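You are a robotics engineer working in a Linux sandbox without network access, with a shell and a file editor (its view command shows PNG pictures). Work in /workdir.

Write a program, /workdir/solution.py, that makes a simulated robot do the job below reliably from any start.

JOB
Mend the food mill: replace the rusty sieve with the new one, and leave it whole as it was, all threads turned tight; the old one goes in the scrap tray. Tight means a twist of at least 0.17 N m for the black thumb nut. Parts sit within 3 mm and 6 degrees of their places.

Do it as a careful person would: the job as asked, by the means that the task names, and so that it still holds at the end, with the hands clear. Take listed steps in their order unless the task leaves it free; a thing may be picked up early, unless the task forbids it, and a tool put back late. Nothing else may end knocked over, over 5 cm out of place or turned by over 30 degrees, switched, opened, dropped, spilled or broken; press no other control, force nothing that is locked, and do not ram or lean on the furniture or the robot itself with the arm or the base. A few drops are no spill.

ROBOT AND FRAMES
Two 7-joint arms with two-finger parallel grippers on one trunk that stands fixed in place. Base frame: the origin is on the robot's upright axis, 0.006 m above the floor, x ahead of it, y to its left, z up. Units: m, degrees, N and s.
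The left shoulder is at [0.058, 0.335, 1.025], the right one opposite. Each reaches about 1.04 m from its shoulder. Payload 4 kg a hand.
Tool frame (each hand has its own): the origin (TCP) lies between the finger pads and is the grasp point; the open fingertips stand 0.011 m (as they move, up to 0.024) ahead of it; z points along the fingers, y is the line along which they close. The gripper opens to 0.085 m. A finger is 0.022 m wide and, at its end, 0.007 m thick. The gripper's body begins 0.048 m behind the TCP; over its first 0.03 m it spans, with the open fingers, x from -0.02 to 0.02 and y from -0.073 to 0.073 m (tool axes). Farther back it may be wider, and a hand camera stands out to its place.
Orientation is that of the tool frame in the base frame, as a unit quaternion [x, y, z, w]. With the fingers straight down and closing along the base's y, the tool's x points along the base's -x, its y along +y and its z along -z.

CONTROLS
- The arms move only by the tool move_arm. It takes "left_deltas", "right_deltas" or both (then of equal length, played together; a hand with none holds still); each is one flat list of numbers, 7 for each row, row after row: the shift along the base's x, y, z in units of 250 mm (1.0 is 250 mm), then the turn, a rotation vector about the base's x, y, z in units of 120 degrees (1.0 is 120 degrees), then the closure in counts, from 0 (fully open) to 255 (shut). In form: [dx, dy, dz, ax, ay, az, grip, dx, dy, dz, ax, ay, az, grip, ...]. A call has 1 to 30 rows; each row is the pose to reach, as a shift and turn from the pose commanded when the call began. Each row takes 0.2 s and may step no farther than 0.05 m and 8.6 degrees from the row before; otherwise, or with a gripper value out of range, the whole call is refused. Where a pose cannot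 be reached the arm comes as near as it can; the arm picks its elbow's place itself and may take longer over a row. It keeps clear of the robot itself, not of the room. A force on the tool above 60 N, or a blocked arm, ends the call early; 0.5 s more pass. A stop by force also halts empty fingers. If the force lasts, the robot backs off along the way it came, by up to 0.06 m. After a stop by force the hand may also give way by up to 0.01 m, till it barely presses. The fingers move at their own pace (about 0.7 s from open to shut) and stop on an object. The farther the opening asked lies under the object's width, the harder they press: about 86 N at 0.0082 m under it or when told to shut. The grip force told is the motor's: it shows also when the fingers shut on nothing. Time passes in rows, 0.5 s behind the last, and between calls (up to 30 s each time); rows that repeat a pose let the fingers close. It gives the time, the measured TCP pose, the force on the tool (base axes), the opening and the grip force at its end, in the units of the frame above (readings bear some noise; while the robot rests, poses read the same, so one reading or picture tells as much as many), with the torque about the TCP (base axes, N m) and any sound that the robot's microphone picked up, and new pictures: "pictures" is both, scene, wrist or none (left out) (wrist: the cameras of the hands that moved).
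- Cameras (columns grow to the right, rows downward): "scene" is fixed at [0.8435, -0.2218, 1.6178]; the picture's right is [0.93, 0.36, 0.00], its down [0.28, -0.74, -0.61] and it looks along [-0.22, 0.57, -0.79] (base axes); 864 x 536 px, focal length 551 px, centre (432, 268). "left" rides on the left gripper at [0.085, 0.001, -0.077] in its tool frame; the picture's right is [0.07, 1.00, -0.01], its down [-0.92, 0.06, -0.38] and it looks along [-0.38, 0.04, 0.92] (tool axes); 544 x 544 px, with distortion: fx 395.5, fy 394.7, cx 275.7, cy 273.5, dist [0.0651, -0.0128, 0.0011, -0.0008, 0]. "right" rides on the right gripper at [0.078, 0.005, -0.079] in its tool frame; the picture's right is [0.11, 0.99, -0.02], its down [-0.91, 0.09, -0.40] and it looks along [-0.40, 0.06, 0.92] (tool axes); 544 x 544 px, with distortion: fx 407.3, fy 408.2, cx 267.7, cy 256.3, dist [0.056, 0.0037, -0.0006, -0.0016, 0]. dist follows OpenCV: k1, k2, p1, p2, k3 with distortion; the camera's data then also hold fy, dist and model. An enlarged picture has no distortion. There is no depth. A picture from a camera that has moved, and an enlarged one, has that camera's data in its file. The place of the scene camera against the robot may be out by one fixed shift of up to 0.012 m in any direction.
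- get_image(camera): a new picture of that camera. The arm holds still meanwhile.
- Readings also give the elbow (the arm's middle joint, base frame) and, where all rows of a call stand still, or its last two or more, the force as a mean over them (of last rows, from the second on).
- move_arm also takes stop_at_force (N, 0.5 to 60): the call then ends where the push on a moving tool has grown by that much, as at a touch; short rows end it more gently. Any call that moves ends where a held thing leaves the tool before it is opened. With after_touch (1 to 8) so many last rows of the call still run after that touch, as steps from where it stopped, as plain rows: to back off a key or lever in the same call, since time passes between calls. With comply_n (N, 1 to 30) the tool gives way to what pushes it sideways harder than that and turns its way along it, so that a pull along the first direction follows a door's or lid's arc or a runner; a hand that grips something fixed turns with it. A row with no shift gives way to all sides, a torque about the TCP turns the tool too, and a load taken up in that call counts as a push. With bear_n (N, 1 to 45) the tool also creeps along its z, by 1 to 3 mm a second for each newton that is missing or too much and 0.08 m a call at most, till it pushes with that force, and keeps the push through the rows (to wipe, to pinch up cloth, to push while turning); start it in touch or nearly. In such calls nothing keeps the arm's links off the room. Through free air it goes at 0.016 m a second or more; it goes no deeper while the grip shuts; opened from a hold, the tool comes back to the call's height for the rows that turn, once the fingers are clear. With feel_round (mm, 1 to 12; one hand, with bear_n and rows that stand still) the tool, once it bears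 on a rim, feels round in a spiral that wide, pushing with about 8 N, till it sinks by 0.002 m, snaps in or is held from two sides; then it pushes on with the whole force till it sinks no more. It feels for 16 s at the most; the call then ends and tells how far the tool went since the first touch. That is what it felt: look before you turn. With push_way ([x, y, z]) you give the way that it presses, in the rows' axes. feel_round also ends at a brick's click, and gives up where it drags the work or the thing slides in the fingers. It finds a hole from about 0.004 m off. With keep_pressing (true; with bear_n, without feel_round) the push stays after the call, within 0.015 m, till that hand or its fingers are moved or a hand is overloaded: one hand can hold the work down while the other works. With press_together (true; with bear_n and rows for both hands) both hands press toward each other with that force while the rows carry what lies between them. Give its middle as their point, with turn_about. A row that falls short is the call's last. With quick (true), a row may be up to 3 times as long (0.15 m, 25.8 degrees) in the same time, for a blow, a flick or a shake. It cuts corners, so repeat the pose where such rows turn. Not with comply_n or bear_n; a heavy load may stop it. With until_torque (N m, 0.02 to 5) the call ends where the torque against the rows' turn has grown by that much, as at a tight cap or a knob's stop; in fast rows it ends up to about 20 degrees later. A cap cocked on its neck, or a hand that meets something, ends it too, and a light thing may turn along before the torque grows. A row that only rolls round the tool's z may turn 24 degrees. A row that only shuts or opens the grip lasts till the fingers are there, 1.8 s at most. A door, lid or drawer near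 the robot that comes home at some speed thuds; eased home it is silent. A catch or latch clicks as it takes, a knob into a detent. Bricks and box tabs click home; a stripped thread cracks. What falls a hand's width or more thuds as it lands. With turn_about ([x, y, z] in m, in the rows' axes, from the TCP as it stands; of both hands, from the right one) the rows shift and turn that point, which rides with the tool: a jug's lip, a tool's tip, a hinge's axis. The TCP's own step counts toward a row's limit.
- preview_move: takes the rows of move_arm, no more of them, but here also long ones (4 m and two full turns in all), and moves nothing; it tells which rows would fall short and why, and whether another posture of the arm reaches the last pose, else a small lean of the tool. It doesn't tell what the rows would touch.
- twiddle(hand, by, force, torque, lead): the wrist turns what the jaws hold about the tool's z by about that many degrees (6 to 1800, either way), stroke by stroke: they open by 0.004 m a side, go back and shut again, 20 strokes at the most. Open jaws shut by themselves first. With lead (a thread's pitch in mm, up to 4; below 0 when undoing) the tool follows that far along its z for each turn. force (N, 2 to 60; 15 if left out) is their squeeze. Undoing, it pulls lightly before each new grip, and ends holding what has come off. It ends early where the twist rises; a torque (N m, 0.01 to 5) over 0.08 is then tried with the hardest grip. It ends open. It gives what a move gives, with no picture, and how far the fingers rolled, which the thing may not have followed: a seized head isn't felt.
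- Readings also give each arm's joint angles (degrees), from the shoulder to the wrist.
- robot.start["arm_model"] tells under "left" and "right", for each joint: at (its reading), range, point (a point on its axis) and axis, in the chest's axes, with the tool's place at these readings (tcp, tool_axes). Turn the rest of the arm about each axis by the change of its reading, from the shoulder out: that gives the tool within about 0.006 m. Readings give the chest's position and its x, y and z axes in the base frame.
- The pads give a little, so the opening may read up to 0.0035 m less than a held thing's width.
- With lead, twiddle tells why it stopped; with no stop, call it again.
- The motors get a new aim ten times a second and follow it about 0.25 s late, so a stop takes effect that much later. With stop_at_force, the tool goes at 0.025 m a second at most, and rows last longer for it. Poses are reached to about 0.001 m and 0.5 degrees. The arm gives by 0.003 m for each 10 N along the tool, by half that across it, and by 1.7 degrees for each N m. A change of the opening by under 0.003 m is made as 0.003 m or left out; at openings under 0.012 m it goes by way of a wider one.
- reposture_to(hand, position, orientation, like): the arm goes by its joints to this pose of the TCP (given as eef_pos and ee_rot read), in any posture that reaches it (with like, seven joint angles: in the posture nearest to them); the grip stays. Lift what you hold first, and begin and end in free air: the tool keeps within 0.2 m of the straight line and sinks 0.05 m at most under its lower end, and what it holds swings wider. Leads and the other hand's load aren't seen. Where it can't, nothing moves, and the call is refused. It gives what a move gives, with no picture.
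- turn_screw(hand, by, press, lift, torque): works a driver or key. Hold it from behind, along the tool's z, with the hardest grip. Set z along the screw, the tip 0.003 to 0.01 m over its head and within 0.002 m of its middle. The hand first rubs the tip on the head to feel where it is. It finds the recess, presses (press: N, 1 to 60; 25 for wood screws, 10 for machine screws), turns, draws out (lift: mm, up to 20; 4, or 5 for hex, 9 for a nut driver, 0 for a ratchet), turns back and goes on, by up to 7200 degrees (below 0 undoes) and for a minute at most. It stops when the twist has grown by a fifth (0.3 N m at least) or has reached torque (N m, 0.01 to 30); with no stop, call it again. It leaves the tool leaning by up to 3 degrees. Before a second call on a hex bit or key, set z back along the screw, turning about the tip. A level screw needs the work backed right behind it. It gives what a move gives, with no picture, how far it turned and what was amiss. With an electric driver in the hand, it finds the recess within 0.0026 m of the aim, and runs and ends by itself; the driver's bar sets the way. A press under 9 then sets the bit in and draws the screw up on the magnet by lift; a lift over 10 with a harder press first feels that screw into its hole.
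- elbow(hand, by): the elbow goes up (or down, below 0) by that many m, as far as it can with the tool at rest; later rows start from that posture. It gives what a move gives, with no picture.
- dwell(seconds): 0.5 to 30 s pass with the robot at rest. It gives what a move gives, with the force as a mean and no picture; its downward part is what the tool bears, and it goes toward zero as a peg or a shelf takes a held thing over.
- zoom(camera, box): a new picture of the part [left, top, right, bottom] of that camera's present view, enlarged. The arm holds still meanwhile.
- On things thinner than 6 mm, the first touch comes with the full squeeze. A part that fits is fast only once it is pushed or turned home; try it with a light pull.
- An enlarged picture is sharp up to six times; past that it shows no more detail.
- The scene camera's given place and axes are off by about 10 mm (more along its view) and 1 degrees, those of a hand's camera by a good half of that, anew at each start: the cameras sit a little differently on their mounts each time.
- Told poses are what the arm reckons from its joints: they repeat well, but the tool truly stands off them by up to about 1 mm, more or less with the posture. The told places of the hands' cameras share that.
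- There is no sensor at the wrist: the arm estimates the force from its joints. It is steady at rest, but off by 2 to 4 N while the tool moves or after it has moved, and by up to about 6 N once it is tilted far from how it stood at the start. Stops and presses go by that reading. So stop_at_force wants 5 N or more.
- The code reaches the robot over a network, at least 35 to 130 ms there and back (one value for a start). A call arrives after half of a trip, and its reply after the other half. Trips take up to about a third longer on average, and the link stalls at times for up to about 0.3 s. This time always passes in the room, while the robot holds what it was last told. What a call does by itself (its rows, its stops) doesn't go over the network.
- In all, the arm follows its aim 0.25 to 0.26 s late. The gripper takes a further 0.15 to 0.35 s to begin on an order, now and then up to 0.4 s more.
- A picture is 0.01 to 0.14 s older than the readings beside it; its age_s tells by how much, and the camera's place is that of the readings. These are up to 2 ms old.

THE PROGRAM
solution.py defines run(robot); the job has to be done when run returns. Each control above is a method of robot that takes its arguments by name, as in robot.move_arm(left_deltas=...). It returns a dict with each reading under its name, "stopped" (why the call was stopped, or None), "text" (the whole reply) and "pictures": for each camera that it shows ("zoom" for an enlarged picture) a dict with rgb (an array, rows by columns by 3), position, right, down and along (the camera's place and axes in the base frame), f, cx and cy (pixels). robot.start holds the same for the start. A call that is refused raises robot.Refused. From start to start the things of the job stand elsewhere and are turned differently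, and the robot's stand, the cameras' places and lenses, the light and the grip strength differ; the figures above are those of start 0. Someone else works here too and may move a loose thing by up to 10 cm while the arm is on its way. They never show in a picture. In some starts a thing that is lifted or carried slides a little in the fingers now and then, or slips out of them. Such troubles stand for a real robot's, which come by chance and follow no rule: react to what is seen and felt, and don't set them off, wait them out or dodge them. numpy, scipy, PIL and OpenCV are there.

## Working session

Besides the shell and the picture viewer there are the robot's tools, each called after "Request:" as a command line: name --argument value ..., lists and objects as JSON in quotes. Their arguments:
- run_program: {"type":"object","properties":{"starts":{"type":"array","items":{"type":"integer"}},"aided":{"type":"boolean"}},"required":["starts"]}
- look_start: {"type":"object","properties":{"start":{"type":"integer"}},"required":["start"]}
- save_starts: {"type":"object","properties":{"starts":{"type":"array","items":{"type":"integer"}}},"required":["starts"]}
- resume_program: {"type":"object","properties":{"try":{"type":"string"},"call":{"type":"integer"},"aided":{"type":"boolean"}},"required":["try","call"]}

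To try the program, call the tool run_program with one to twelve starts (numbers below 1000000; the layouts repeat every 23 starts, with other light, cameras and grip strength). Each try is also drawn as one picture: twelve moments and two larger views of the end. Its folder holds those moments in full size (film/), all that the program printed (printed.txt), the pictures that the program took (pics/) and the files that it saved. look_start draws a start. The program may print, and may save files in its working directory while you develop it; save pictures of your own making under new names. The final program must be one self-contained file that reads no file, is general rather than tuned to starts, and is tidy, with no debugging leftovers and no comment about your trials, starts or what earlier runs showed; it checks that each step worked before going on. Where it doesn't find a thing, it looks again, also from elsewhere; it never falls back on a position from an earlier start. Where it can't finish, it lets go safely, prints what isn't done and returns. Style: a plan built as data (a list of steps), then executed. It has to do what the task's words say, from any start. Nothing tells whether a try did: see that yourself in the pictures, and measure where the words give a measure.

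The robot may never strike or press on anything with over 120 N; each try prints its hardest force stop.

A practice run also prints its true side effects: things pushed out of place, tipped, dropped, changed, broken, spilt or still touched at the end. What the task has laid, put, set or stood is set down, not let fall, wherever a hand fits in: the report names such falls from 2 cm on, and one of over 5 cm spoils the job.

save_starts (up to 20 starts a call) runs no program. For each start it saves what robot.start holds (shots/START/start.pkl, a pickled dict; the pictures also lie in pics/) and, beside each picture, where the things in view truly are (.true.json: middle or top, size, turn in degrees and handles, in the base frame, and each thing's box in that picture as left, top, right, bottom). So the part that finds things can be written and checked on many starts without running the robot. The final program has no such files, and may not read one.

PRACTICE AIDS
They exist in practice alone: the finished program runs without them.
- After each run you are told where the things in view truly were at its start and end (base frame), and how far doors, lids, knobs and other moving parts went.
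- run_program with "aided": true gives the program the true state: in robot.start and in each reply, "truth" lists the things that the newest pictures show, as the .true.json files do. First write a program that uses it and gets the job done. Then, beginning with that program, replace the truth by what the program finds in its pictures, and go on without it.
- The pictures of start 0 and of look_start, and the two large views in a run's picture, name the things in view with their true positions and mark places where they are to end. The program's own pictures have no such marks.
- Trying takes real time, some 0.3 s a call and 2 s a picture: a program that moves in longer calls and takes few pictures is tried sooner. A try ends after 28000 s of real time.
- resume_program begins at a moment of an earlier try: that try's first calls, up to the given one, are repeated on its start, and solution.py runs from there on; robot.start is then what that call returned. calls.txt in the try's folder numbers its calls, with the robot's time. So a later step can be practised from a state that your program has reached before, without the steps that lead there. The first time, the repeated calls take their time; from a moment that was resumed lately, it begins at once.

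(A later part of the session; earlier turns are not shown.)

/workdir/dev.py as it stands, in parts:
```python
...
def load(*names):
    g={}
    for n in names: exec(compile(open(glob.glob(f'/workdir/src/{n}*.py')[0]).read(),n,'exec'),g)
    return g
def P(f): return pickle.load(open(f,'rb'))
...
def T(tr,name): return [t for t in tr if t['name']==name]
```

View /workdir/v/a.jpg

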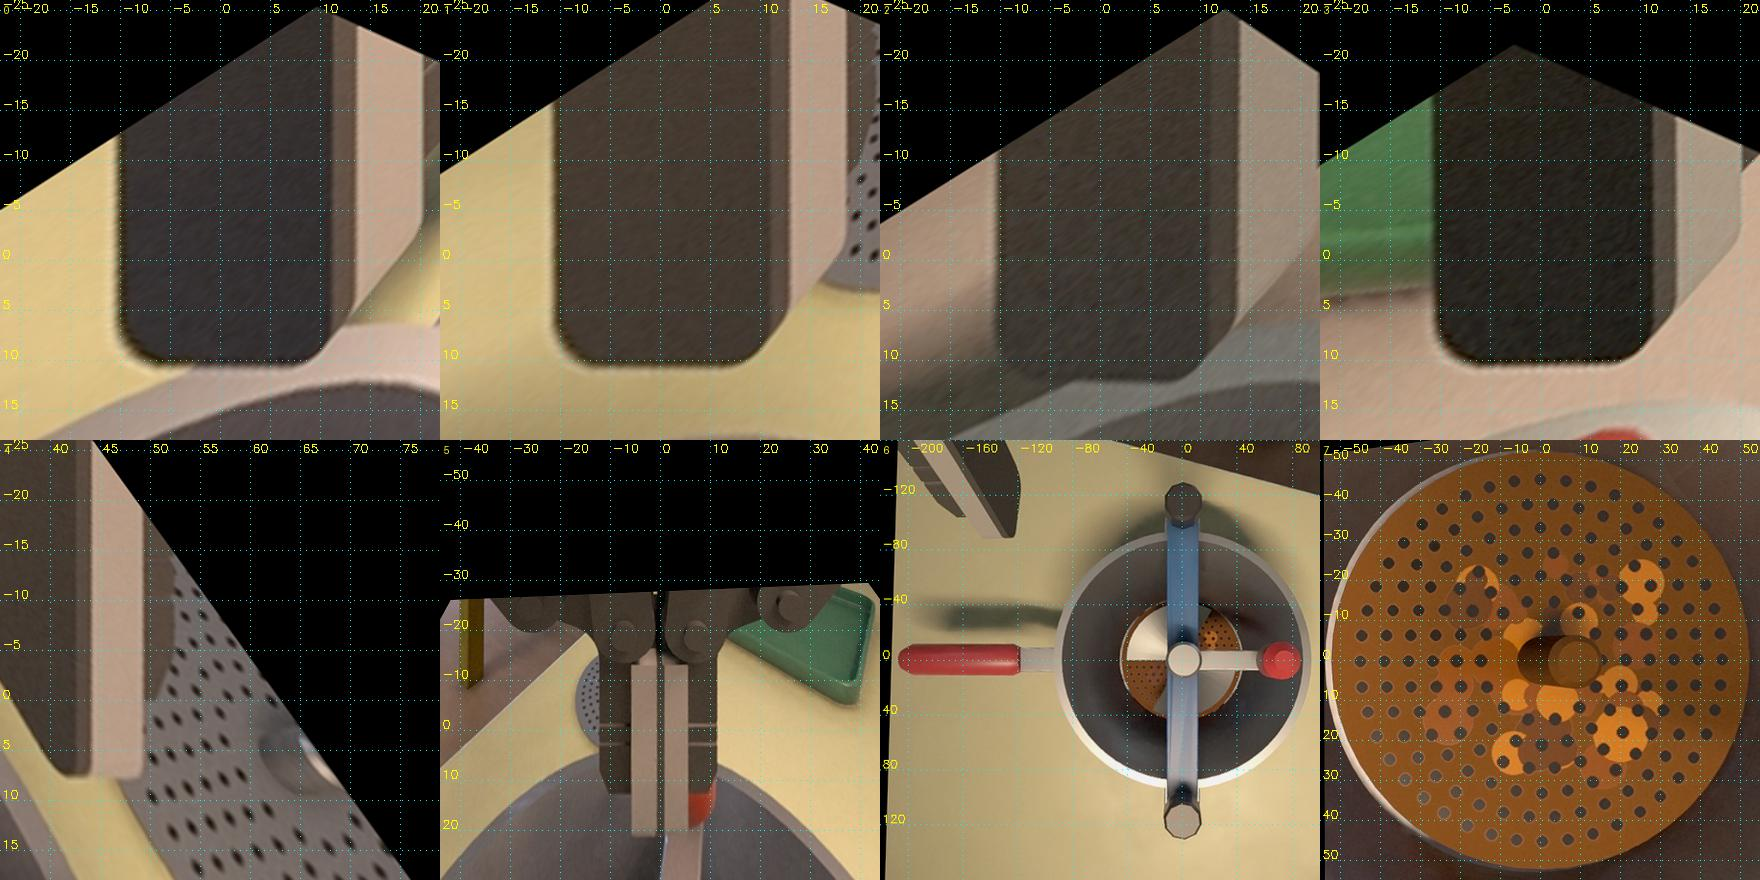

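```bash
cd /workdir && ls && cat src/a_geom.py && cat src/c_view.py
```

```text
cal.pkl
dev.py
dims.py
lib0.py
pics
pk.py
runs
sheet.py
shots
show.py
solution.py
src
start0
t1.py
t2.py
v
"""Mend the food mill: swap its rusty sieve for the new one and screw it together again.

The crank is a tight push fit on the paddle's shaft and holds the bridge captive, so these
three are lifted out and put back as one unit, called the works below. Things are found by
fitting the edges of simple models to the pictures of the hand's camera.
"""
import functools
import itertools

import cv2
import numpy as np
from scipy import ndimage
from scipy.spatial import ConvexHull
from scipy.spatial.transform import Rotation

EX, EY, UP = np.eye(3)


class Trouble(Exception):
    """A step did not work out."""


# ---------------------------------------------------------------------------------- geometry

def unit(v):
    return v / np.maximum(np.linalg.norm(v, axis=-1, keepdims=True), 1e-12)


def wrap(angle, period=360.0):
    return (angle + period / 2) % period - period / 2


def bearing(v):
    return np.degrees(np.arctan2(v[1], v[0]))


def toward(angle):
    return np.array([np.cos(np.radians(angle)), np.sin(np.radians(angle)), 0.0])


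def at_height(point, z):
    return np.array([point[0], point[1], z])


def apart(a, b):
    """Distance as seen from above."""
    return np.linalg.norm(np.asarray(a)[..., :2] - np.asarray(b)[..., :2], axis=-1)


def turn(vector):
    return Rotation.from_rotvec(vector, degrees=True).as_matrix()


def turn_between(start, end):
    return Rotation.from_matrix(end @ start.T).as_rotvec(degrees=True)


def angle_between(a, b):
    return np.degrees(np.arccos(np.clip(unit(a) @ unit(b), -1, 1)))


def swing(a, b):
    """The least turn that takes direction a to direction b."""
    return turn(unit(np.cross(a, b)) * angle_between(a, b))


class Pose:
    """A place p and axes R (as columns); calling it maps local points outward."""

    def __init__(self, p=(0, 0, 0), R=np.eye(3)):
        self.p, self.R = np.array(p, float), np.array(R, float)

    def __call__(self, points):
        return np.asarray(points) @ self.R.T + self.p

    def __mul__(self, other):
        return Pose(self(other.p), self.R @ other.R)

    def inverse(self):
        return Pose(-self.R.T @ self.p, self.R.T)

    def moved(self, shift=(0, 0, 0), vector=None):
        return Pose(self.p + shift, self.R if vector is None else turn(vector) @ self.R)

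    @property
    def axis(self):
        return self.R[:, 2]

    @property
    def yaw(self):
        return bearing(self.R[:, 0])

    @property
    def tilt(self):
        return angle_between(self.axis, UP)


def upright(point, yaw=0.0):
    return Pose(point, turn(UP * yaw))


# ------------------------------------------------------------------------------------ shapes

def ring(radius, z, sides=36, x=0.0, y=0.0):
    a = np.arange(sides) * 2 * np.pi / sides
    return np.c_[x + radius * np.cos(a), y + radius * np.sin(a), np.full(sides, z)]


class Shape:
    """Points along the edges of a body, with the normals of the two faces that meet there."""

    def __init__(self, edges, spacing, planes=None, corners=None):
        rows = []
        for a, b, one, other, sharp in edges:
            count = max(1, round(np.linalg.norm(b - a) / spacing))
            for t in (np.arange(count) + 0.5) / count:
                rows.append(np.r_[a + t * (b - a), unit(b - a), one, other, sharp])
        rows = np.array(rows).reshape(-1, 13)
        self.points, self.tangents, self.one, self.other = np.split(rows[:, :12], 4, axis=1)
        self.sharp = rows[:, 12] > 0
        self.planes, self.corners = planes, corners

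    def facing(self, eye):
        """Which points lie on the outline or on a crease turned to the eye."""
        ray = eye - self.points
        one, other = (ray * self.one).sum(1) > 0, (ray * self.other).sum(1) > 0
        return (one ^ other) | (one & self.sharp)

    def hides(self, points, eye):
        if self.planes is None:
            return np.zeros(len(points), bool)
        normals, offsets = self.planes[:, :3], self.planes[:, 3] + 0.0001
        here, there = points @ normals.T + offsets, eye @ normals.T + offsets
        crossing = here / np.where(here == there, 1e-12, here - there)
        enter = np.where(here > there, crossing, 0).max(1)
        leave = np.where(here < there, crossing, 1).min(1)
        return np.maximum(enter, 0) < leave


def solid(points, spacing=0.002, drawn=True):
    """The convex body round these points; one that is not drawn only hides others."""
    hull = ConvexHull(points)
    edges = []
    for i, neighbours in enumerate(hull.neighbors if drawn else []):
        for k, j in enumerate(neighbours):
            one, other = hull.equations[i, :3], hull.equations[j, :3]
            if i < j and one @ other < 0.99999:
                a, b = hull.points[np.delete(hull.simplices[i], k)]
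                edges.append((a, b, one, other, one @ other < 0.93))
    planes = np.unique(hull.equations.round(6) + 0.0, axis=0)
    return Shape(edges, spacing, planes, hull.points[hull.vertices])


def lathe(profile, sides=36, x=0.0, y=0.0, **options):
    return solid(np.vstack([ring(r, z, sides, x, y) for r, z in profile]), **options)


def block(xs, ys, zs, **options):
    return solid(np.array(list(itertools.product(xs, ys, zs))), **options)


def loops(*polygons, spacing=0.004):
    """Closed lines that show from every side."""
    return Shape([(a, b, UP, -UP, True) for points in polygons
                  for a, b in zip(points, np.roll(points, -1, axis=0))], spacing,
                 corners=np.vstack(polygons))


class Funnel(Shape):
    """The wall of a bowl, which hides what is behind it."""

    def __init__(self, bottom, top):
        super().__init__([], 1, corners=np.vstack([ring(*bottom), ring(*top)]))
        self.bottom, self.top = bottom, top

    def hides(self, points, eye):
        inside = []
        for z in (np.maximum(points[:, 2], self.bottom[1]), self.top[1]):
            along = (z - points[:, 2]) / (eye[2] - points[:, 2])
            where = points + along[:, None] * (eye - points)
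            wall = np.interp(z, (self.bottom[1], self.top[1]), (self.bottom[0], self.top[0]))
            inside.append(np.hypot(where[:, 0], where[:, 1]) < wall)
        return (inside[0] != inside[1]) & (points[:, 2] < self.top[1] - 0.001)


class Body:
    """Shapes at a pose, enlarged by a factor."""

    def __init__(self, shapes, pose, size=1.0):
        self.shapes, self.pose, self.size = shapes, pose, size

    def outward(self, points):
        return self.pose(np.asarray(points) * self.size)

    def inward(self, points):
        return (points - self.pose.p) @ self.pose.R / self.size

    def hides(self, points, eye):
        points, eye = self.inward(points), self.inward(eye)
        return np.any([shape.hides(points, eye) for shape in self.shapes], axis=0)

    def corners(self):
        return self.outward(np.vstack([shape.corners for shape in self.shapes]))

    def edges(self, eye, others):
        """Local points and tangents of the edges that show from the eye."""
        facing = [(s, s.facing(self.inward(eye))) for s in self.shapes]
        points = np.vstack([s.points[keep] for s, keep in facing])
        tangents = np.vstack([s.tangents[keep] for s, keep in facing])
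        hidden = np.any([other.hides(self.outward(points), eye) for other in others], axis=0)
        return points[~hidden], tangents[~hidden]


# ---------------------------------------------------------------------------------- pictures

def told_camera(picture):
    axes = np.array([picture["right"], picture["down"], picture["along"]], float).T
    return Pose(picture["position"], Rotation.from_matrix(axes).as_matrix())


class View:
    """An undistorted picture; `error` is the camera's true pose relative to its told one."""

    def __init__(self, picture, error=Pose(), hand=None):
        self.rgb, self.f = picture["rgb"], picture["f"]
        self.centre = np.array([picture["cx"], picture["cy"]]) - 0.5
        self.told, self.error = told_camera(picture), error
        self.hand = [hand] if hand else []

    @property
    def camera(self):
        return self.told * self.error

    def tones(self):
        """Colours on a scale that gives dark and bright edges a like strength."""
        return np.log(cv2.GaussianBlur(self.rgb.astype(np.float32), (0, 0), 0.8) + 60)

    def slopes(self):
        return [cv2.Scharr(self.tones, -1, dx, 1 - dx, scale=1 / 32) for dx in (1, 0)]

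    def grain(self):
        return max(0.002, float(np.median(np.linalg.norm(np.dstack(self.slopes), axis=2))))

    @functools.lru_cache(maxsize=6)
    def edge_maps(self, blur):
        """For each of twelve directions, how well an edge across it shows near each pixel."""
        gx, gy = self.slopes
        xx, xy, yy = (gx * gx).sum(2), (gx * gy).sum(2), (gy * gy).sum(2)
        strength = np.sqrt(np.hypot(xx - yy, 2 * xy))
        direction = np.arctan2(2 * xy, xx - yy) / 2
        crest = (strength / (cv2.dilate(strength, np.ones((3, 3))) + 1e-6)) ** 2
        worth = crest * strength ** 2 / (strength ** 2 + (6 * self.grain) ** 2)
        disc = cv2.getStructuringElement(cv2.MORPH_ELLIPSE, (2 * blur + 1,) * 2)
        maps = [worth * np.cos(direction - np.float32(k * np.pi / 12)) ** 16 for k in range(12)]
        return np.array([cv2.GaussianBlur(cv2.dilate(m, disc), (0, 0), 0.4 + blur / 2)
                         for m in maps])

    def project(self, points, camera=None):
        camera = camera or self.camera
        local = (points - camera.p) @ camera.R
        return self.centre + self.f * local[..., :2] / np.maximum(local[..., 2:], 1e-3)

    def ray(self, pixels):
        flat = (np.asarray(pixels, float) - self.centre) / self.f
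        return unit(np.concatenate([flat, np.ones_like(flat[..., :1])], -1) @ self.camera.R.T)

    def on_level(self, pixels, z):
        ray, eye = self.ray(pixels), self.camera.p
        return eye + ray * (z - eye[2]) / np.minimum(ray[..., 2:], -1e-3)

    def within(self, pixels, margin=2):
        limit = np.array(self.rgb.shape[1::-1]) - 1 - margin
        return np.all((pixels >= margin) & (pixels <= limit), axis=-1)

    def shows(self, points):
        seen = self.within(self.project(points))
        for hand in self.hand:
            seen[seen] = ~hand.hides(points[seen], self.camera.p)
        return seen

    def normals(self, points, tangents, camera=None):
        along = unit(self.project(points + 0.0002 * tangents, camera) - self.project(points, camera))
        return np.stack([along[..., 1], -along[..., 0]], axis=-1)

    def crossings(self, pixels, normals, span):
        """Offsets and worths of the edges met along each normal, within span pixels."""
        steps = np.arange(-span - 0.5, span + 0.75, 0.5)
        grid = (pixels[:, None] + steps[:, None] * normals[:, None]).astype(np.float32)
        gx, gy = (cv2.remap(g, grid, None, cv2.INTER_CUBIC) for g in self.slopes)
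        light = np.exp(cv2.remap(self.tones, grid, None, cv2.INTER_CUBIC))
        nx, ny = normals[:, None, :1], normals[:, None, 1:]
        across = np.linalg.norm(gx * nx + gy * ny, axis=2)[:, 1:-1]
        aslant = np.linalg.norm(gx * ny - gy * nx, axis=2)[:, 1:-1]
        linear = np.linalg.norm((gx * nx + gy * ny) * light, axis=2)
        before, here, after = linear[:, :-2], linear[:, 1:-1], linear[:, 2:]
        peak = ((here > before) & (here >= after) & (across > 2.5 * self.grain)
                & (aslant < 0.3 * across + self.grain))
        bend = np.minimum(before - 2 * here + after, -1e-9)
        offsets = steps[1:-1] + np.clip(0.25 * (before - after) / bend, -0.25, 0.25)
        return offsets, peak * across / (across + 10 * self.grain)


def fit(views, build, spreads, spans=(6, 3, 2), behind=(), calibrate=False):
    """Move the bodies that build(x) gives till their edges lie on those of the pictures.

    x starts at zero and is expected to stay within about `spreads`. With calibrate, its last
    six values correct the camera's pose. Returns x and, for each body, the share of its
    visible edges that the pictures confirm.
    """
    spreads = np.array(spreads, float)

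    def state(x):
        change = Pose().moved(x[-6:-3], x[-3:]) if calibrate else Pose()
        return build(x), [view.camera * change for view in views]

    def match(x, span):
        bodies, cameras = state(x)
        matches = []
        for (i, view), (j, body) in itertools.product(enumerate(views), enumerate(bodies)):
            local, tangents = body.edges(cameras[i].p, [*bodies, *behind, *view.hand])
            pixels = view.project(body.outward(local), cameras[i])
            keep = view.within(pixels, 3)
            if keep.any():
                local, pixels, tangents = local[keep], pixels[keep], tangents[keep]
                normals = view.normals(body.outward(local), tangents @ body.pose.R.T, cameras[i])
                matches.append((i, j, local, pixels, normals, *view.crossings(pixels, normals, span)))
        return matches

    def travel(x, matches):
        bodies, cameras = state(x)
        return np.concatenate([
            ((views[i].project(bodies[j].outward(local), cameras[i]) - pixels) * normals).sum(1)
            for i, j, local, pixels, normals, _, _ in matches])

    x = np.zeros(len(spreads))
    for span in spans:
        matches = match(x, span)
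        if not matches:
            break
        offsets, worths = (np.vstack([m[k] for m in matches]) for k in (5, 6))
        rates = np.array([travel(x + 0.01 * step, matches) for step in np.diag(spreads)]).T / 0.01
        rows, change = np.arange(len(offsets)), np.zeros(len(x))
        for width in span * np.array([0.7, 0.6, 0.5, 0.4, 0.35, 0.3]):
            weights = worths * np.exp(-0.5 * ((offsets - (rates @ change)[:, None]) / width) ** 2)
            best = weights.argmax(1)
            weighted = rates.T * weights[rows, best] * 0.15 / width ** 2
            change = np.linalg.solve(weighted @ rates + np.eye(len(x)),
                                     weighted @ offsets[rows, best] - x / spreads)
        x = x + change * spreads
    confirmed, visible = np.zeros((2, len(build(x))))
    for _, j, _, _, _, offsets, worths in match(x, 2):
        confirmed[j] += ((worths > 0) & (np.abs(offsets) < 1.1)).any(1).sum()
        visible[j] += len(offsets)
    return x, confirmed / np.maximum(visible, 12)
```

```bash
cd /workdir && cat lib0.py dev.py dims.py t1.py sheet.py pk.py
```

```text
import numpy as np, pickle
from PIL import Image
from scipy.spatial.transform import Rotation as Rot
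DOWN=Rot.from_quat([0,1,0,0]); Z=np.array([0,0,1.])
def down(yaw): return Rot.from_euler('z',yaw,degrees=True)*DOWN
class Arm:
    def __init__(s,robot,side):
        s.r=robot;s.side=side;s.last=robot.start;s.grip=0
    @property
    def p(s): return np.array(s.last[s.side+'_eef_pos'])
    @property
    def R(s): return Rot.from_quat(s.last[s.side+'_ee_rot'])
    def g(s,k): return s.last[s.side+'_'+k]
    def rows(s,rows,**k):
        s.last=s.r.move_arm(**{s.side+'_deltas':[float(x) for r in rows for x in r]},**k); return s.last
    def by(s,d=(0,0,0),rv=(0,0,0),grip=None,step=0.04,hold=0,astep=8,**k):
        if grip is not None: s.grip=grip
        d=np.array(d,float);rv=np.array(rv,float)
        n=int(max(1,np.ceil(np.linalg.norm(d)/step),np.ceil(np.linalg.norm(rv)/astep)))
        return s.rows([[*(d*i/n/.25),*(rv*i/n/120),s.grip] for i in list(range(1,n+1))+[n]*hold],**k)
    def go(s,p=None,R=None,**k):
        p=s.p if p is None else np.array(p,float);R=s.R if R is None else R
        return s.by(p-s.p,(R*s.R.inv()).as_rotvec(degrees=True),**k)
    def say(s,tag=''):
        o='right_' if s.side=='left' else 'left_'
        print(tag,'|',' ; '.join(l.replace(s.side+'_','') for l in s.last['text'].split('\n') if not l.startswith((o,'chest',s.side+'_elbow',s.side+'_joint',s.side+' joints',s.side+'_mean'))))
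def T(r,name): return [t for t in r['truth'] if t['name']==name]
def truth(robot,*names):
    for t in robot.get_image(camera='scene')['truth']:
        if any(n in t['name'] for n in names): print('   T',t['name'],t['centre'],t['yaw'],t.get('tilt'),t['foot_top_z'],{k:v for k,v in t.items() if k not in('name','centre','yaw','tilt','foot_top_z','size','box')})
def save(pic,name):
    Image.fromarray(pic['rgb']).save(name+'.png'); pickle.dump(pic,open(name+'.pkl','wb'))
def proj(pic,P):
    d=np.array(P)-pic['position'];z=d@pic['along']
    return np.array([pic['cx']+pic['f']*(d@pic['right'])/z,pic['cy']+pic['f']*(d@pic['down'])/z])
def zoomat(robot,cam,P,half,name):
    r=robot.get_image(camera=cam); pic=r['pictures'][cam]; save(pic,name+'_w')
    h,w=pic['rgb'].shape[:2]
    u=np.clip(proj(pic,P),half,[w-half,h-half])
    z=robot.zoom(camera=cam,box=[u[0]-half,u[1]-half,u[0]+half,u[1]+half]); save(z['pictures']['zoom'],name)
def G(w): return float(np.clip(255*(1-w/0.085),0,255))
def roll(a,deg,dz,**k):
    ax=a.R.apply([0,0,1])
    return a.by(Z*dz,ax*deg,astep=k.pop('astep',23.5),**k)
def short(a,tag):
    print(tag,a.last['clock'],a.g('eef_pos'),'F',a.g('ft_force'),'Tz',a.g('torque')[2],'w',a.g('width'),a.g('grip_force'),'j7',a.g('joint angles')[6],(a.last['stopped'] or '')[:60],[ (k,v) for k,v in a.last.items() if 'sound' in k or 'heard' in k])
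def frame(h,az=0,lean=0):
    h=np.radians(h);a=np.radians(az)
    R=Rot.from_matrix(np.array([[np.cos(h),np.sin(h),0],[np.sin(h),-np.cos(h),0],[0,0,-1]]).T)
    return Rot.from_rotvec(np.array([np.sin(a),-np.cos(a),0])*lean,degrees=True)*R
def like(side,p,R):
    sg=1 if side=='left' else -1
    S=np.array([0.06,0.33*sg,1.025]);w=p-0.3095*R.apply(Z)-S
    az=np.degrees(np.arctan2(w[1],w[0]));d=min(np.linalg.norm(w),0.734)
    j4=np.degrees(np.arccos((d*d-.4208**2-.3143**2)/(2*.4208*.3143)))
    j2=np.degrees(np.arctan2(np.hypot(*w[:2]),w[2])-np.arcsin(.3143*np.sin(np.radians(j4))/d))
    o=np.array([np.cos(np.radians(az)),np.sin(np.radians(az)),0]);z=R.apply(Z);x=R.apply([1,0,0])
    lean=np.degrees(np.arctan2(z@o,-z[2]));n=np.cross(Z,o)
    psi=np.degrees(np.arctan2(x@n,x@np.cross(z,n)))
    return [-sg*az,j2,0,j4,0,180-j2-j4-lean,-sg*psi]
def repo(a,p,R):
    l=like(a.side,p,R)
    try: a.last=a.r.reposture_to(hand=a.side,position=[float(v) for v in p],orientation=[float(v) for v in R.as_quat()],like=[float(v) for v in l])
    except a.r.Refused as e: print('refused',e);a.go(p,R)
    print(a.last['clock'],np.round(l),a.g('joint angles'),np.round(a.p-p,4))
def shot(a,name,box=(0,0,544,544)):
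    z=a.r.zoom(camera=a.side,box=[float(b) for b in box]);pic=z['pictures']['zoom']
    pic['tool']=(a.p,a.R.as_matrix(),a.g('width'));pic['truth']=z.get('truth')
    pickle.dump(pic,open(name+'.pkl','wb'))
import glob,pickle,sys,json
import numpy as np,cv2
from sheet import sheet
def load(*names):
    g={}
    for n in names: exec(compile(open(glob.glob(f'/workdir/src/{n}*.py')[0]).read(),n,'exec'),g)
    return g
def P(f): return pickle.load(open(f,'rb'))
def draw(view,bodies,behind=(),k=2,col=(0,255,0),crop=None):
    im=cv2.resize(view.rgb,None,fx=k,fy=k,interpolation=cv2.INTER_CUBIC)
    im=(255*(im/255.)**0.7).astype(np.uint8);allp=[]
    for b in bodies:
        pts,_=b.edges(view.camera.p,[*bodies,*behind,*view.hand])
        for u in view.project(b.outward(pts)):
            u=np.clip((u+0.5)*k-0.5,-5000,5000);allp.append(u)
            cv2.circle(im,(int(round(u[0])),int(round(u[1]))),1,col,-1)
    if crop is not None and allp:
        a=np.array(allp);c=(a.min(0)+a.max(0))/2;h=int((a.max(0)-a.min(0)).max()/2+crop);h=min(h,min(im.shape[:2])//2)
        c=np.clip(c,h,np.array(im.shape[1::-1])-h).astype(int);im=im[c[1]-h:c[1]+h,c[0]-h:c[0]+h]
    return np.ascontiguousarray(im)
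def T(tr,name): return [t for t in tr if t['name']==name]
from dev import *
globals().update(load('a_','c_'))
class Def(Body):
    def __init__(s,shape,pose,size,fn): super().__init__([shape],pose,size);s.fn=fn
    def outward(s,p): return s.pose(s.fn(np.asarray(p))*s.size)
    def edges(s,eye,others):
        return Body(s.shapes,s.pose,s.size).edges(eye,others)
_c={}
def mk(spec0,spec,pose,size):
    kind=spec0[0];key=repr(spec0)
    if kind=='ring':
        if key not in _c:_c[key]=loops(ring(spec0[1],spec0[2],96,*spec0[3:]))
        c0=np.array([*(spec0[3:] or (0,0)),spec0[2]]);c1=np.array([*(spec[3:] or (0,0)),spec[2]])
        return Def(_c[key],pose,size,lambda p:(p-c0)*spec[1]/spec0[1]+c1)
    if kind=='block':
        if key not in _c:_c[key]=block(*spec0[1:],spacing=0.003)
        def fn(p): return np.stack([spec[i+1][0]+(p[:,i]-spec0[i+1][0])*(spec[i+1][1]-spec[i+1][0])/(spec0[i+1][1]-spec0[i+1][0]) for i in range(3)],1)
        return Def(_c[key],pose,size,fn)
    if kind=='lathe':
        if key not in _c:_c[key]=lathe(*spec0[1:])
        a=np.array(spec0[1]);b=np.array(spec[1])
        def fn(p):
            k=np.interp(p[:,2],a[:,1],b[:,0])/np.interp(p[:,2],a[:,1],a[:,0])
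            return np.c_[(p[:,0]-spec0[3])*k+spec[3],(p[:,1]-spec0[4])*k+spec[4],np.interp(p[:,2],a[:,1],b[:,1])]
        return Def(_c[key],pose,size,fn)
from dims import *
D0=dict(ro=0.0895,ri=0.0835,zr=0.0765,bw=0.0105,bl=0.1142,bt=0.086,hr=0.0115,hc=0.107,hr2=0.0097,ht=0.109,kx=0.0577,kr=0.0106,kt=0.128,kc=0.124,kr2=0.006,kb=0.098,kr0=0.006,nr=0.0128,nc=0.0175,nr2=0.0113,nh=0.019,aw=0.006,az=0.091,sr=0.05,st=0.002,pr=0.005,pc=0.0215,pr2=0.004,ph=0.023)
def model(D):
    g=type('g',(),D)
    return dict(bowl=[('ring',g.ro,g.zr),('ring',g.ri,g.zr)],
    bridge=[('block',(-g.bw,g.bw),(-g.bl,g.bl),(g.zr,g.bt))],
    crank=[('lathe',[(g.hr,0.088),(g.hr,g.hc),(g.hr2,g.ht)],36,0,0),('lathe',[(g.kr0,0.091),(g.kr,g.kb),(g.kr,g.kc),(g.kr2,g.kt)],36,g.kx,0),('block',(0,0.063),(-g.aw,g.aw),(0.088,g.az))],
    nut=[('lathe',[(g.nr,0),(g.nr,g.nc),(g.nr2,g.nh)],10,0,0)],
    sieve=[('lathe',[(g.sr,0),(g.sr,g.st)],72,0,0),('lathe',[(g.pr,0),(g.pr,g.pc),(g.pr2,g.ph)],24,0,0)])
out={}
for start in (22,8,16,17):
    D=dict(D0)
    d=f'runs/015_start{start}'
    st=P(d+'/start.pkl');tr=st['truth']
    views=[View(P(f'{d}/{n}.pkl')) for n in ['v0','m0','m1','m2','m3','v1']]
    b=T(tr,'blue mill bridge')[0];s=b['size'][1]/0.2285;table=T(tr,'new sieve')[0]['foot_top_z'][0]
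    M=upright(at_height(b['centre'],table),b['yaw'])
    kinds=['bowl','bridge','crank','nut','nut','sieve']
    poses=[M,M,M]+[upright(at_height(n['centre'],n['foot_top_z'][0]),n['yaw']) for n in T(tr,'black thumb nut')+T(tr,'new sieve')]
    for it in range(5):
        free=[k for k in D if k not in('sr','zr','nh','st')] if it>0 else ['ro','ri']
        m0=model(D)
        def ps(x): return [p.moved([x[4*i],x[4*i+1],x[2]+(x[4*i+2] if i in(3,4) else 0)],UP*x[4*i+3]) for i,p in enumerate(poses)]
        def build(x):
            m=model({**D,**{k:D[k]+v for k,v in zip(free,x[24:])}})
            return [mk(a,b,p,s) for k,p in zip(kinds,ps(x)) for a,b in zip(m0[k],m[k])]
        x,sc=fit(views,build,[.0005,.0005,.0003,1]*3+[.0005,.0005,.0005,8]*3+[0.001]*len(free)+[.005]*3+[.5]*3,spans=(20,12,8,4) if it==0 else (5,3,2) if it<3 else (2,2),calibrate=True)
        for v in views: v.error=v.error*Pose().moved(x[-6:-3],x[-3:])
        poses=ps(x);D={**D,**{k:D[k]+v for k,v in zip(free,x[24:])}}
    e=views[0].error
    print(start,'s',round(s,3),'err',(e.p*1000).round(1),turn_between(np.eye(3),e.R).round(2),sc.round(2))
    print(' '.join(f'{k}={v*1000:.2f}' for k,v in D.items()))
    print([(list((p.p*1000).round(1).tolist()),round(float(p.yaw),1)) for p in poses],apart(poses[3].p,poses[4].p)/2/s)
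    out[start]=(e.p,e.R)
    m0=model(D)
    if start==22:sheet([draw(v,build(x*0)) for v in views[3:5]],'v/a.jpg',2,900)
pickle.dump(out,open('cal.pkl','wb'))
import sys
from PIL import Image, ImageDraw
def sheet(files,out,cols=3,w=640,labels=None):
    ims=[Image.open(f).convert('RGB') if isinstance(f,str) else Image.fromarray(f) for f in files]
    h=max(int(im.height*w/im.width) for im in ims)
    rows=(len(ims)+cols-1)//cols
    S=Image.new('RGB',(cols*w,rows*h))
    for i,im in enumerate(ims):
        im=im.resize((w,int(im.height*w/im.width)),Image.LANCZOS)
        ImageDraw.Draw(im).text((4,4),labels[i] if labels else (files[i][-34:] if isinstance(files[i],str) else str(i)),fill=(255,255,0))
        S.paste(im,((i%cols)*w,(i//cols)*h))
    S.save(out)
if __name__=='__main__':
    sheet(sys.argv[4:],sys.argv[1],int(sys.argv[2]),int(sys.argv[3]))
import sys,pickle
from sheet import sheet
fs=sys.argv[3:]
sheet([pickle.load(open(f,'rb'))['rgb'] for f in fs],'v/a.jpg',int(sys.argv[1]),int(sys.argv[2]),[f[5:] for f in fs])
```

View /workdir/start0/pics/000_scene.png

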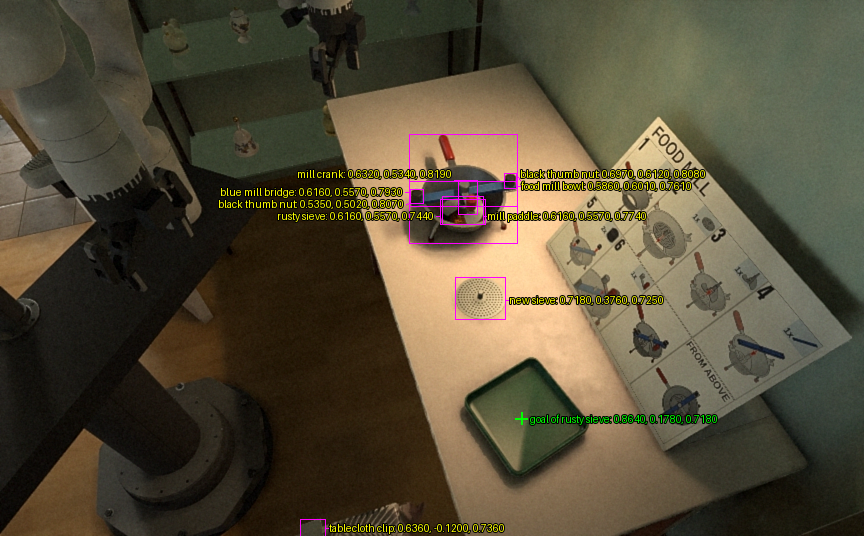

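```bash
cd /workdir && python3 pk.py 4 500 runs/015_start{22,8,16,17}/v0.pkl runs/015_start{22,8,16,17}/v1.pkl runs/015_start{22,8,16,17}/m1.pkl && ls shots/0 shots/0/pics && python3 sheet.py v/b.jpg 4 500 $(for i in $(seq 0 22); do echo shots/$i/pics/*scene.png; done)
```

```text
shots/0:
pics
start.pkl

shots/0/pics:
000_left.json
000_left.png
000_left.true.json
000_right.json
000_right.png
000_right.true.json
000_scene.json
000_scene.png
000_scene.true.json
```

View /workdir/v/a.jpg

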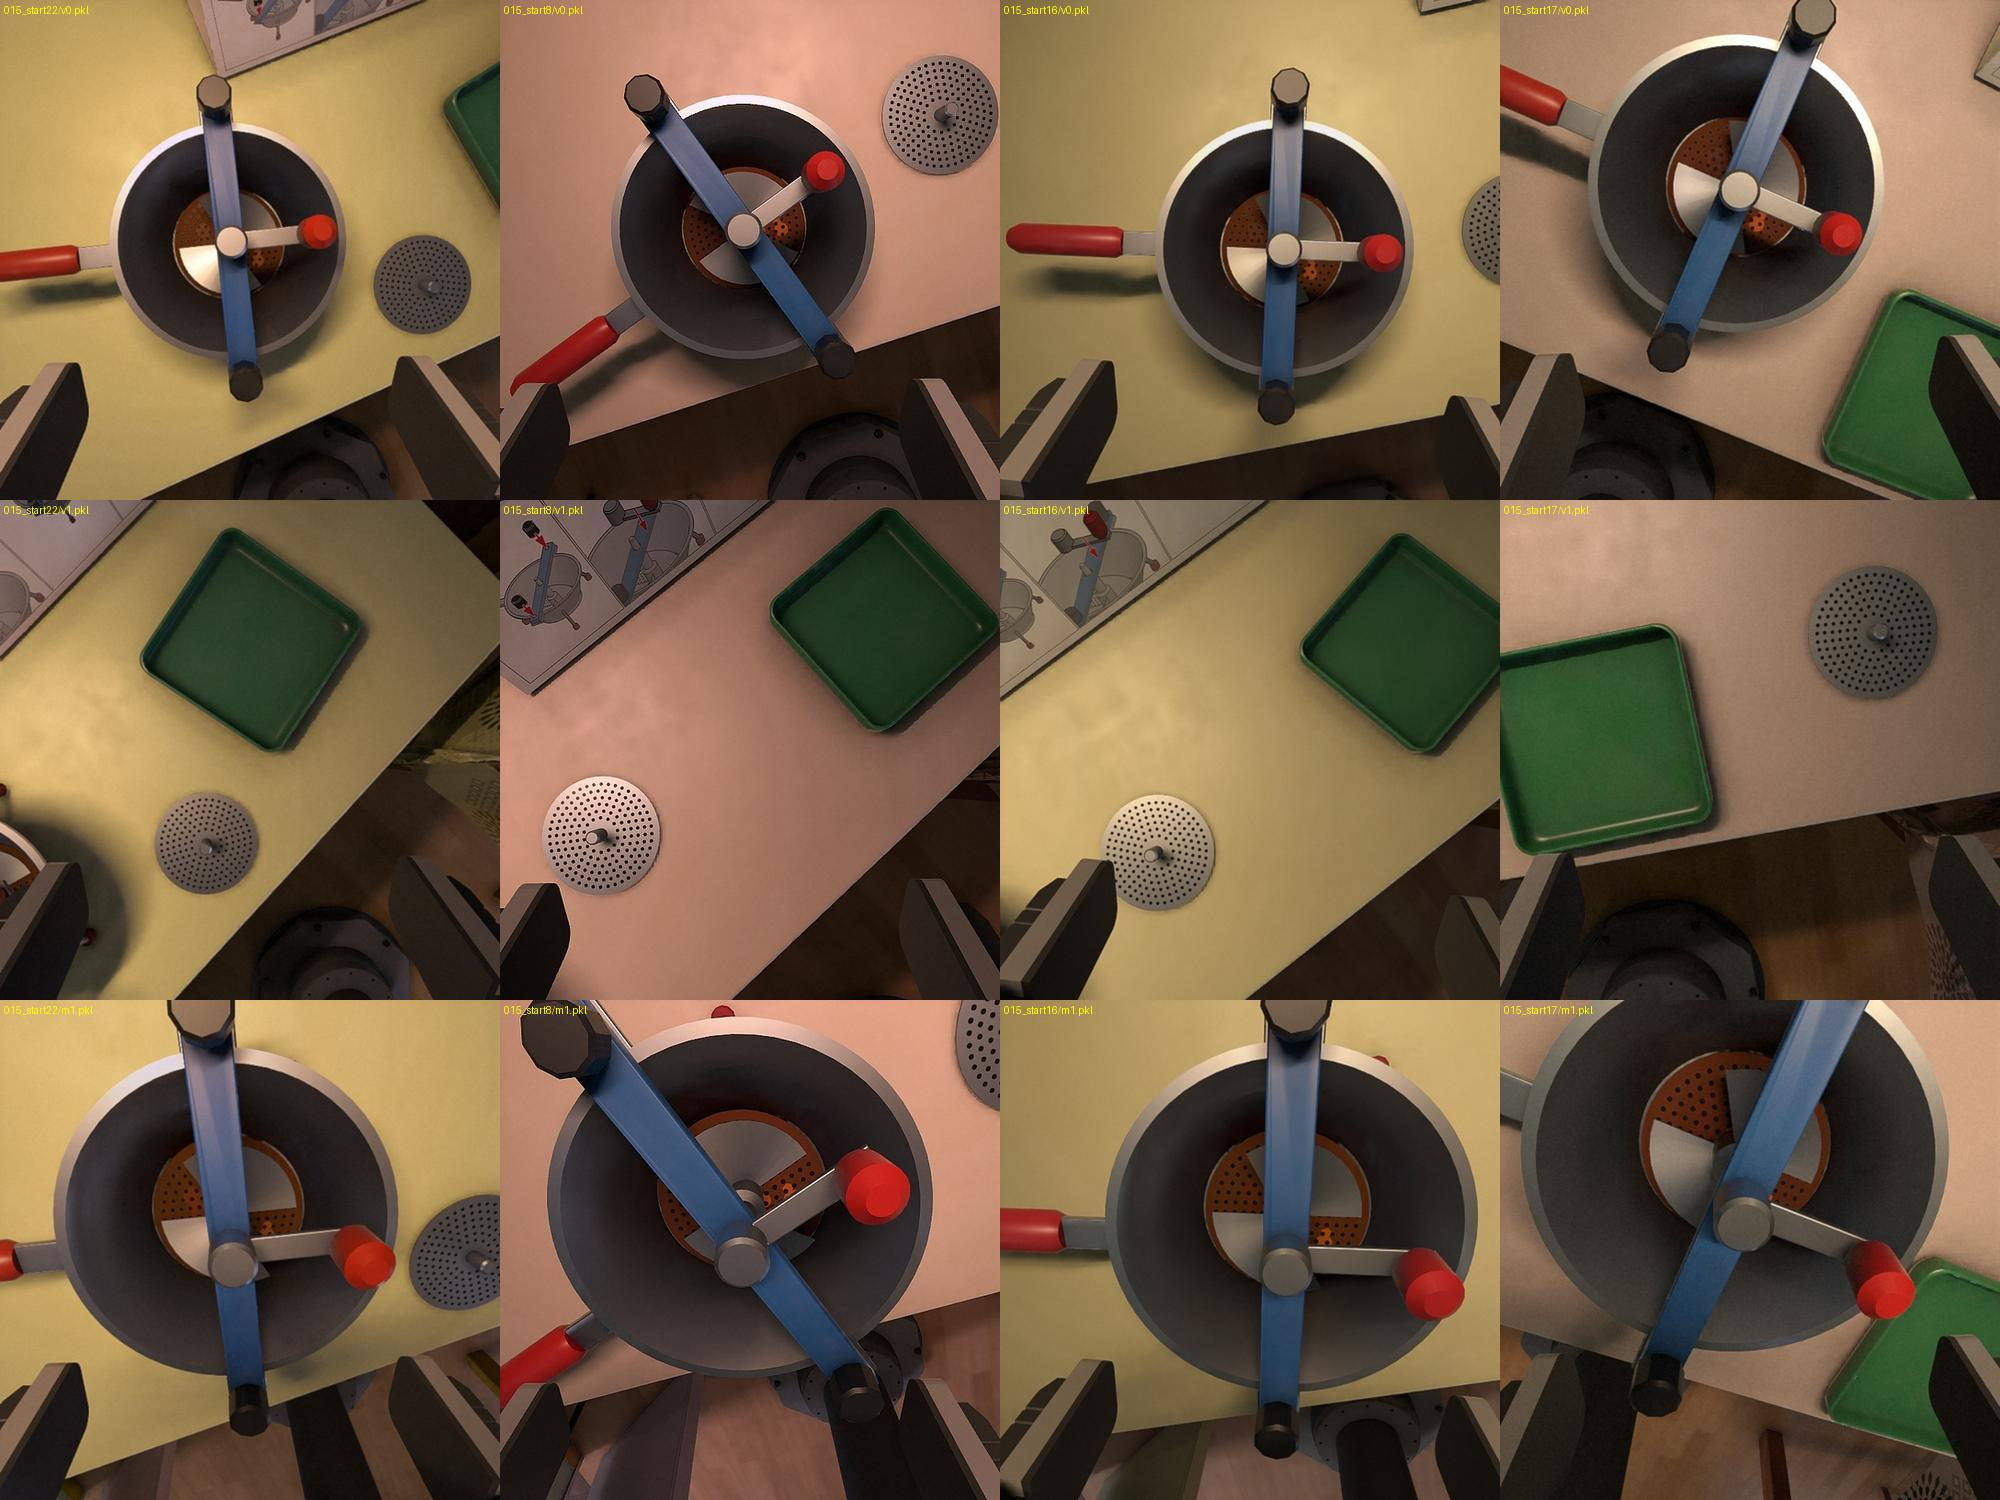

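View /workdir/v/b.jpg

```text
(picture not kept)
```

```bash
cd /workdir && cat > lay.py <<'E'
from dev import *
for s in range(23):
    st=P(f'shots/{s}/start.pkl');tr=json.load(open(f'shots/{s}/pics/000_scene.true.json'))
    if isinstance(tr,dict): tr=tr.get('things',tr)
    b=T(tr,'blue mill bridge')[0];c=np.array(b['centre']);sg=1 if c[1]>0 else -1;S=np.array([.06,.33*sg])
    f=lambda t:'(%.2f,%4.0f)'%(np.linalg.norm(np.array(t['centre'][:2])-S),np.degrees(np.arctan2(*(np.array(t['centre'][:2])-S)[::-1])))
    tray=[t for t in tr if 'tray' in t['name']][0]
    print(s,'mill',f(b),'yaw',b['yaw'],'crank',T(tr,'mill crank')[0]['yaw'],'nuts',[f(t) for t in T(tr,'black thumb nut')],'sv',f(T(tr,'new sieve')[0]),'tray',f(tray),tray['size'],'L',np.round(st['left_eef_pos'],2),'R',np.round(st['right_eef_pos'],2))
print([ (t['name'],t['centre'],t['size'],t['yaw']) for t in tr])
print(st.keys()); print({k:v for k,v in st['pictures']['left'].items() if k!='rgb'})
print(st['arm_model']['left'])
E
python3 lay.py
```

```text
Traceback (most recent call last):
  File "/workdir/lay.py", line 7, in <module>
    tray=[t for t in tr if 'tray' in t['name']][0]
         ~~~~~~~~~~~~~~~~~~~~~~~~~~~~~~~~~~~~~~^^^
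IndexError: list index out of range
```

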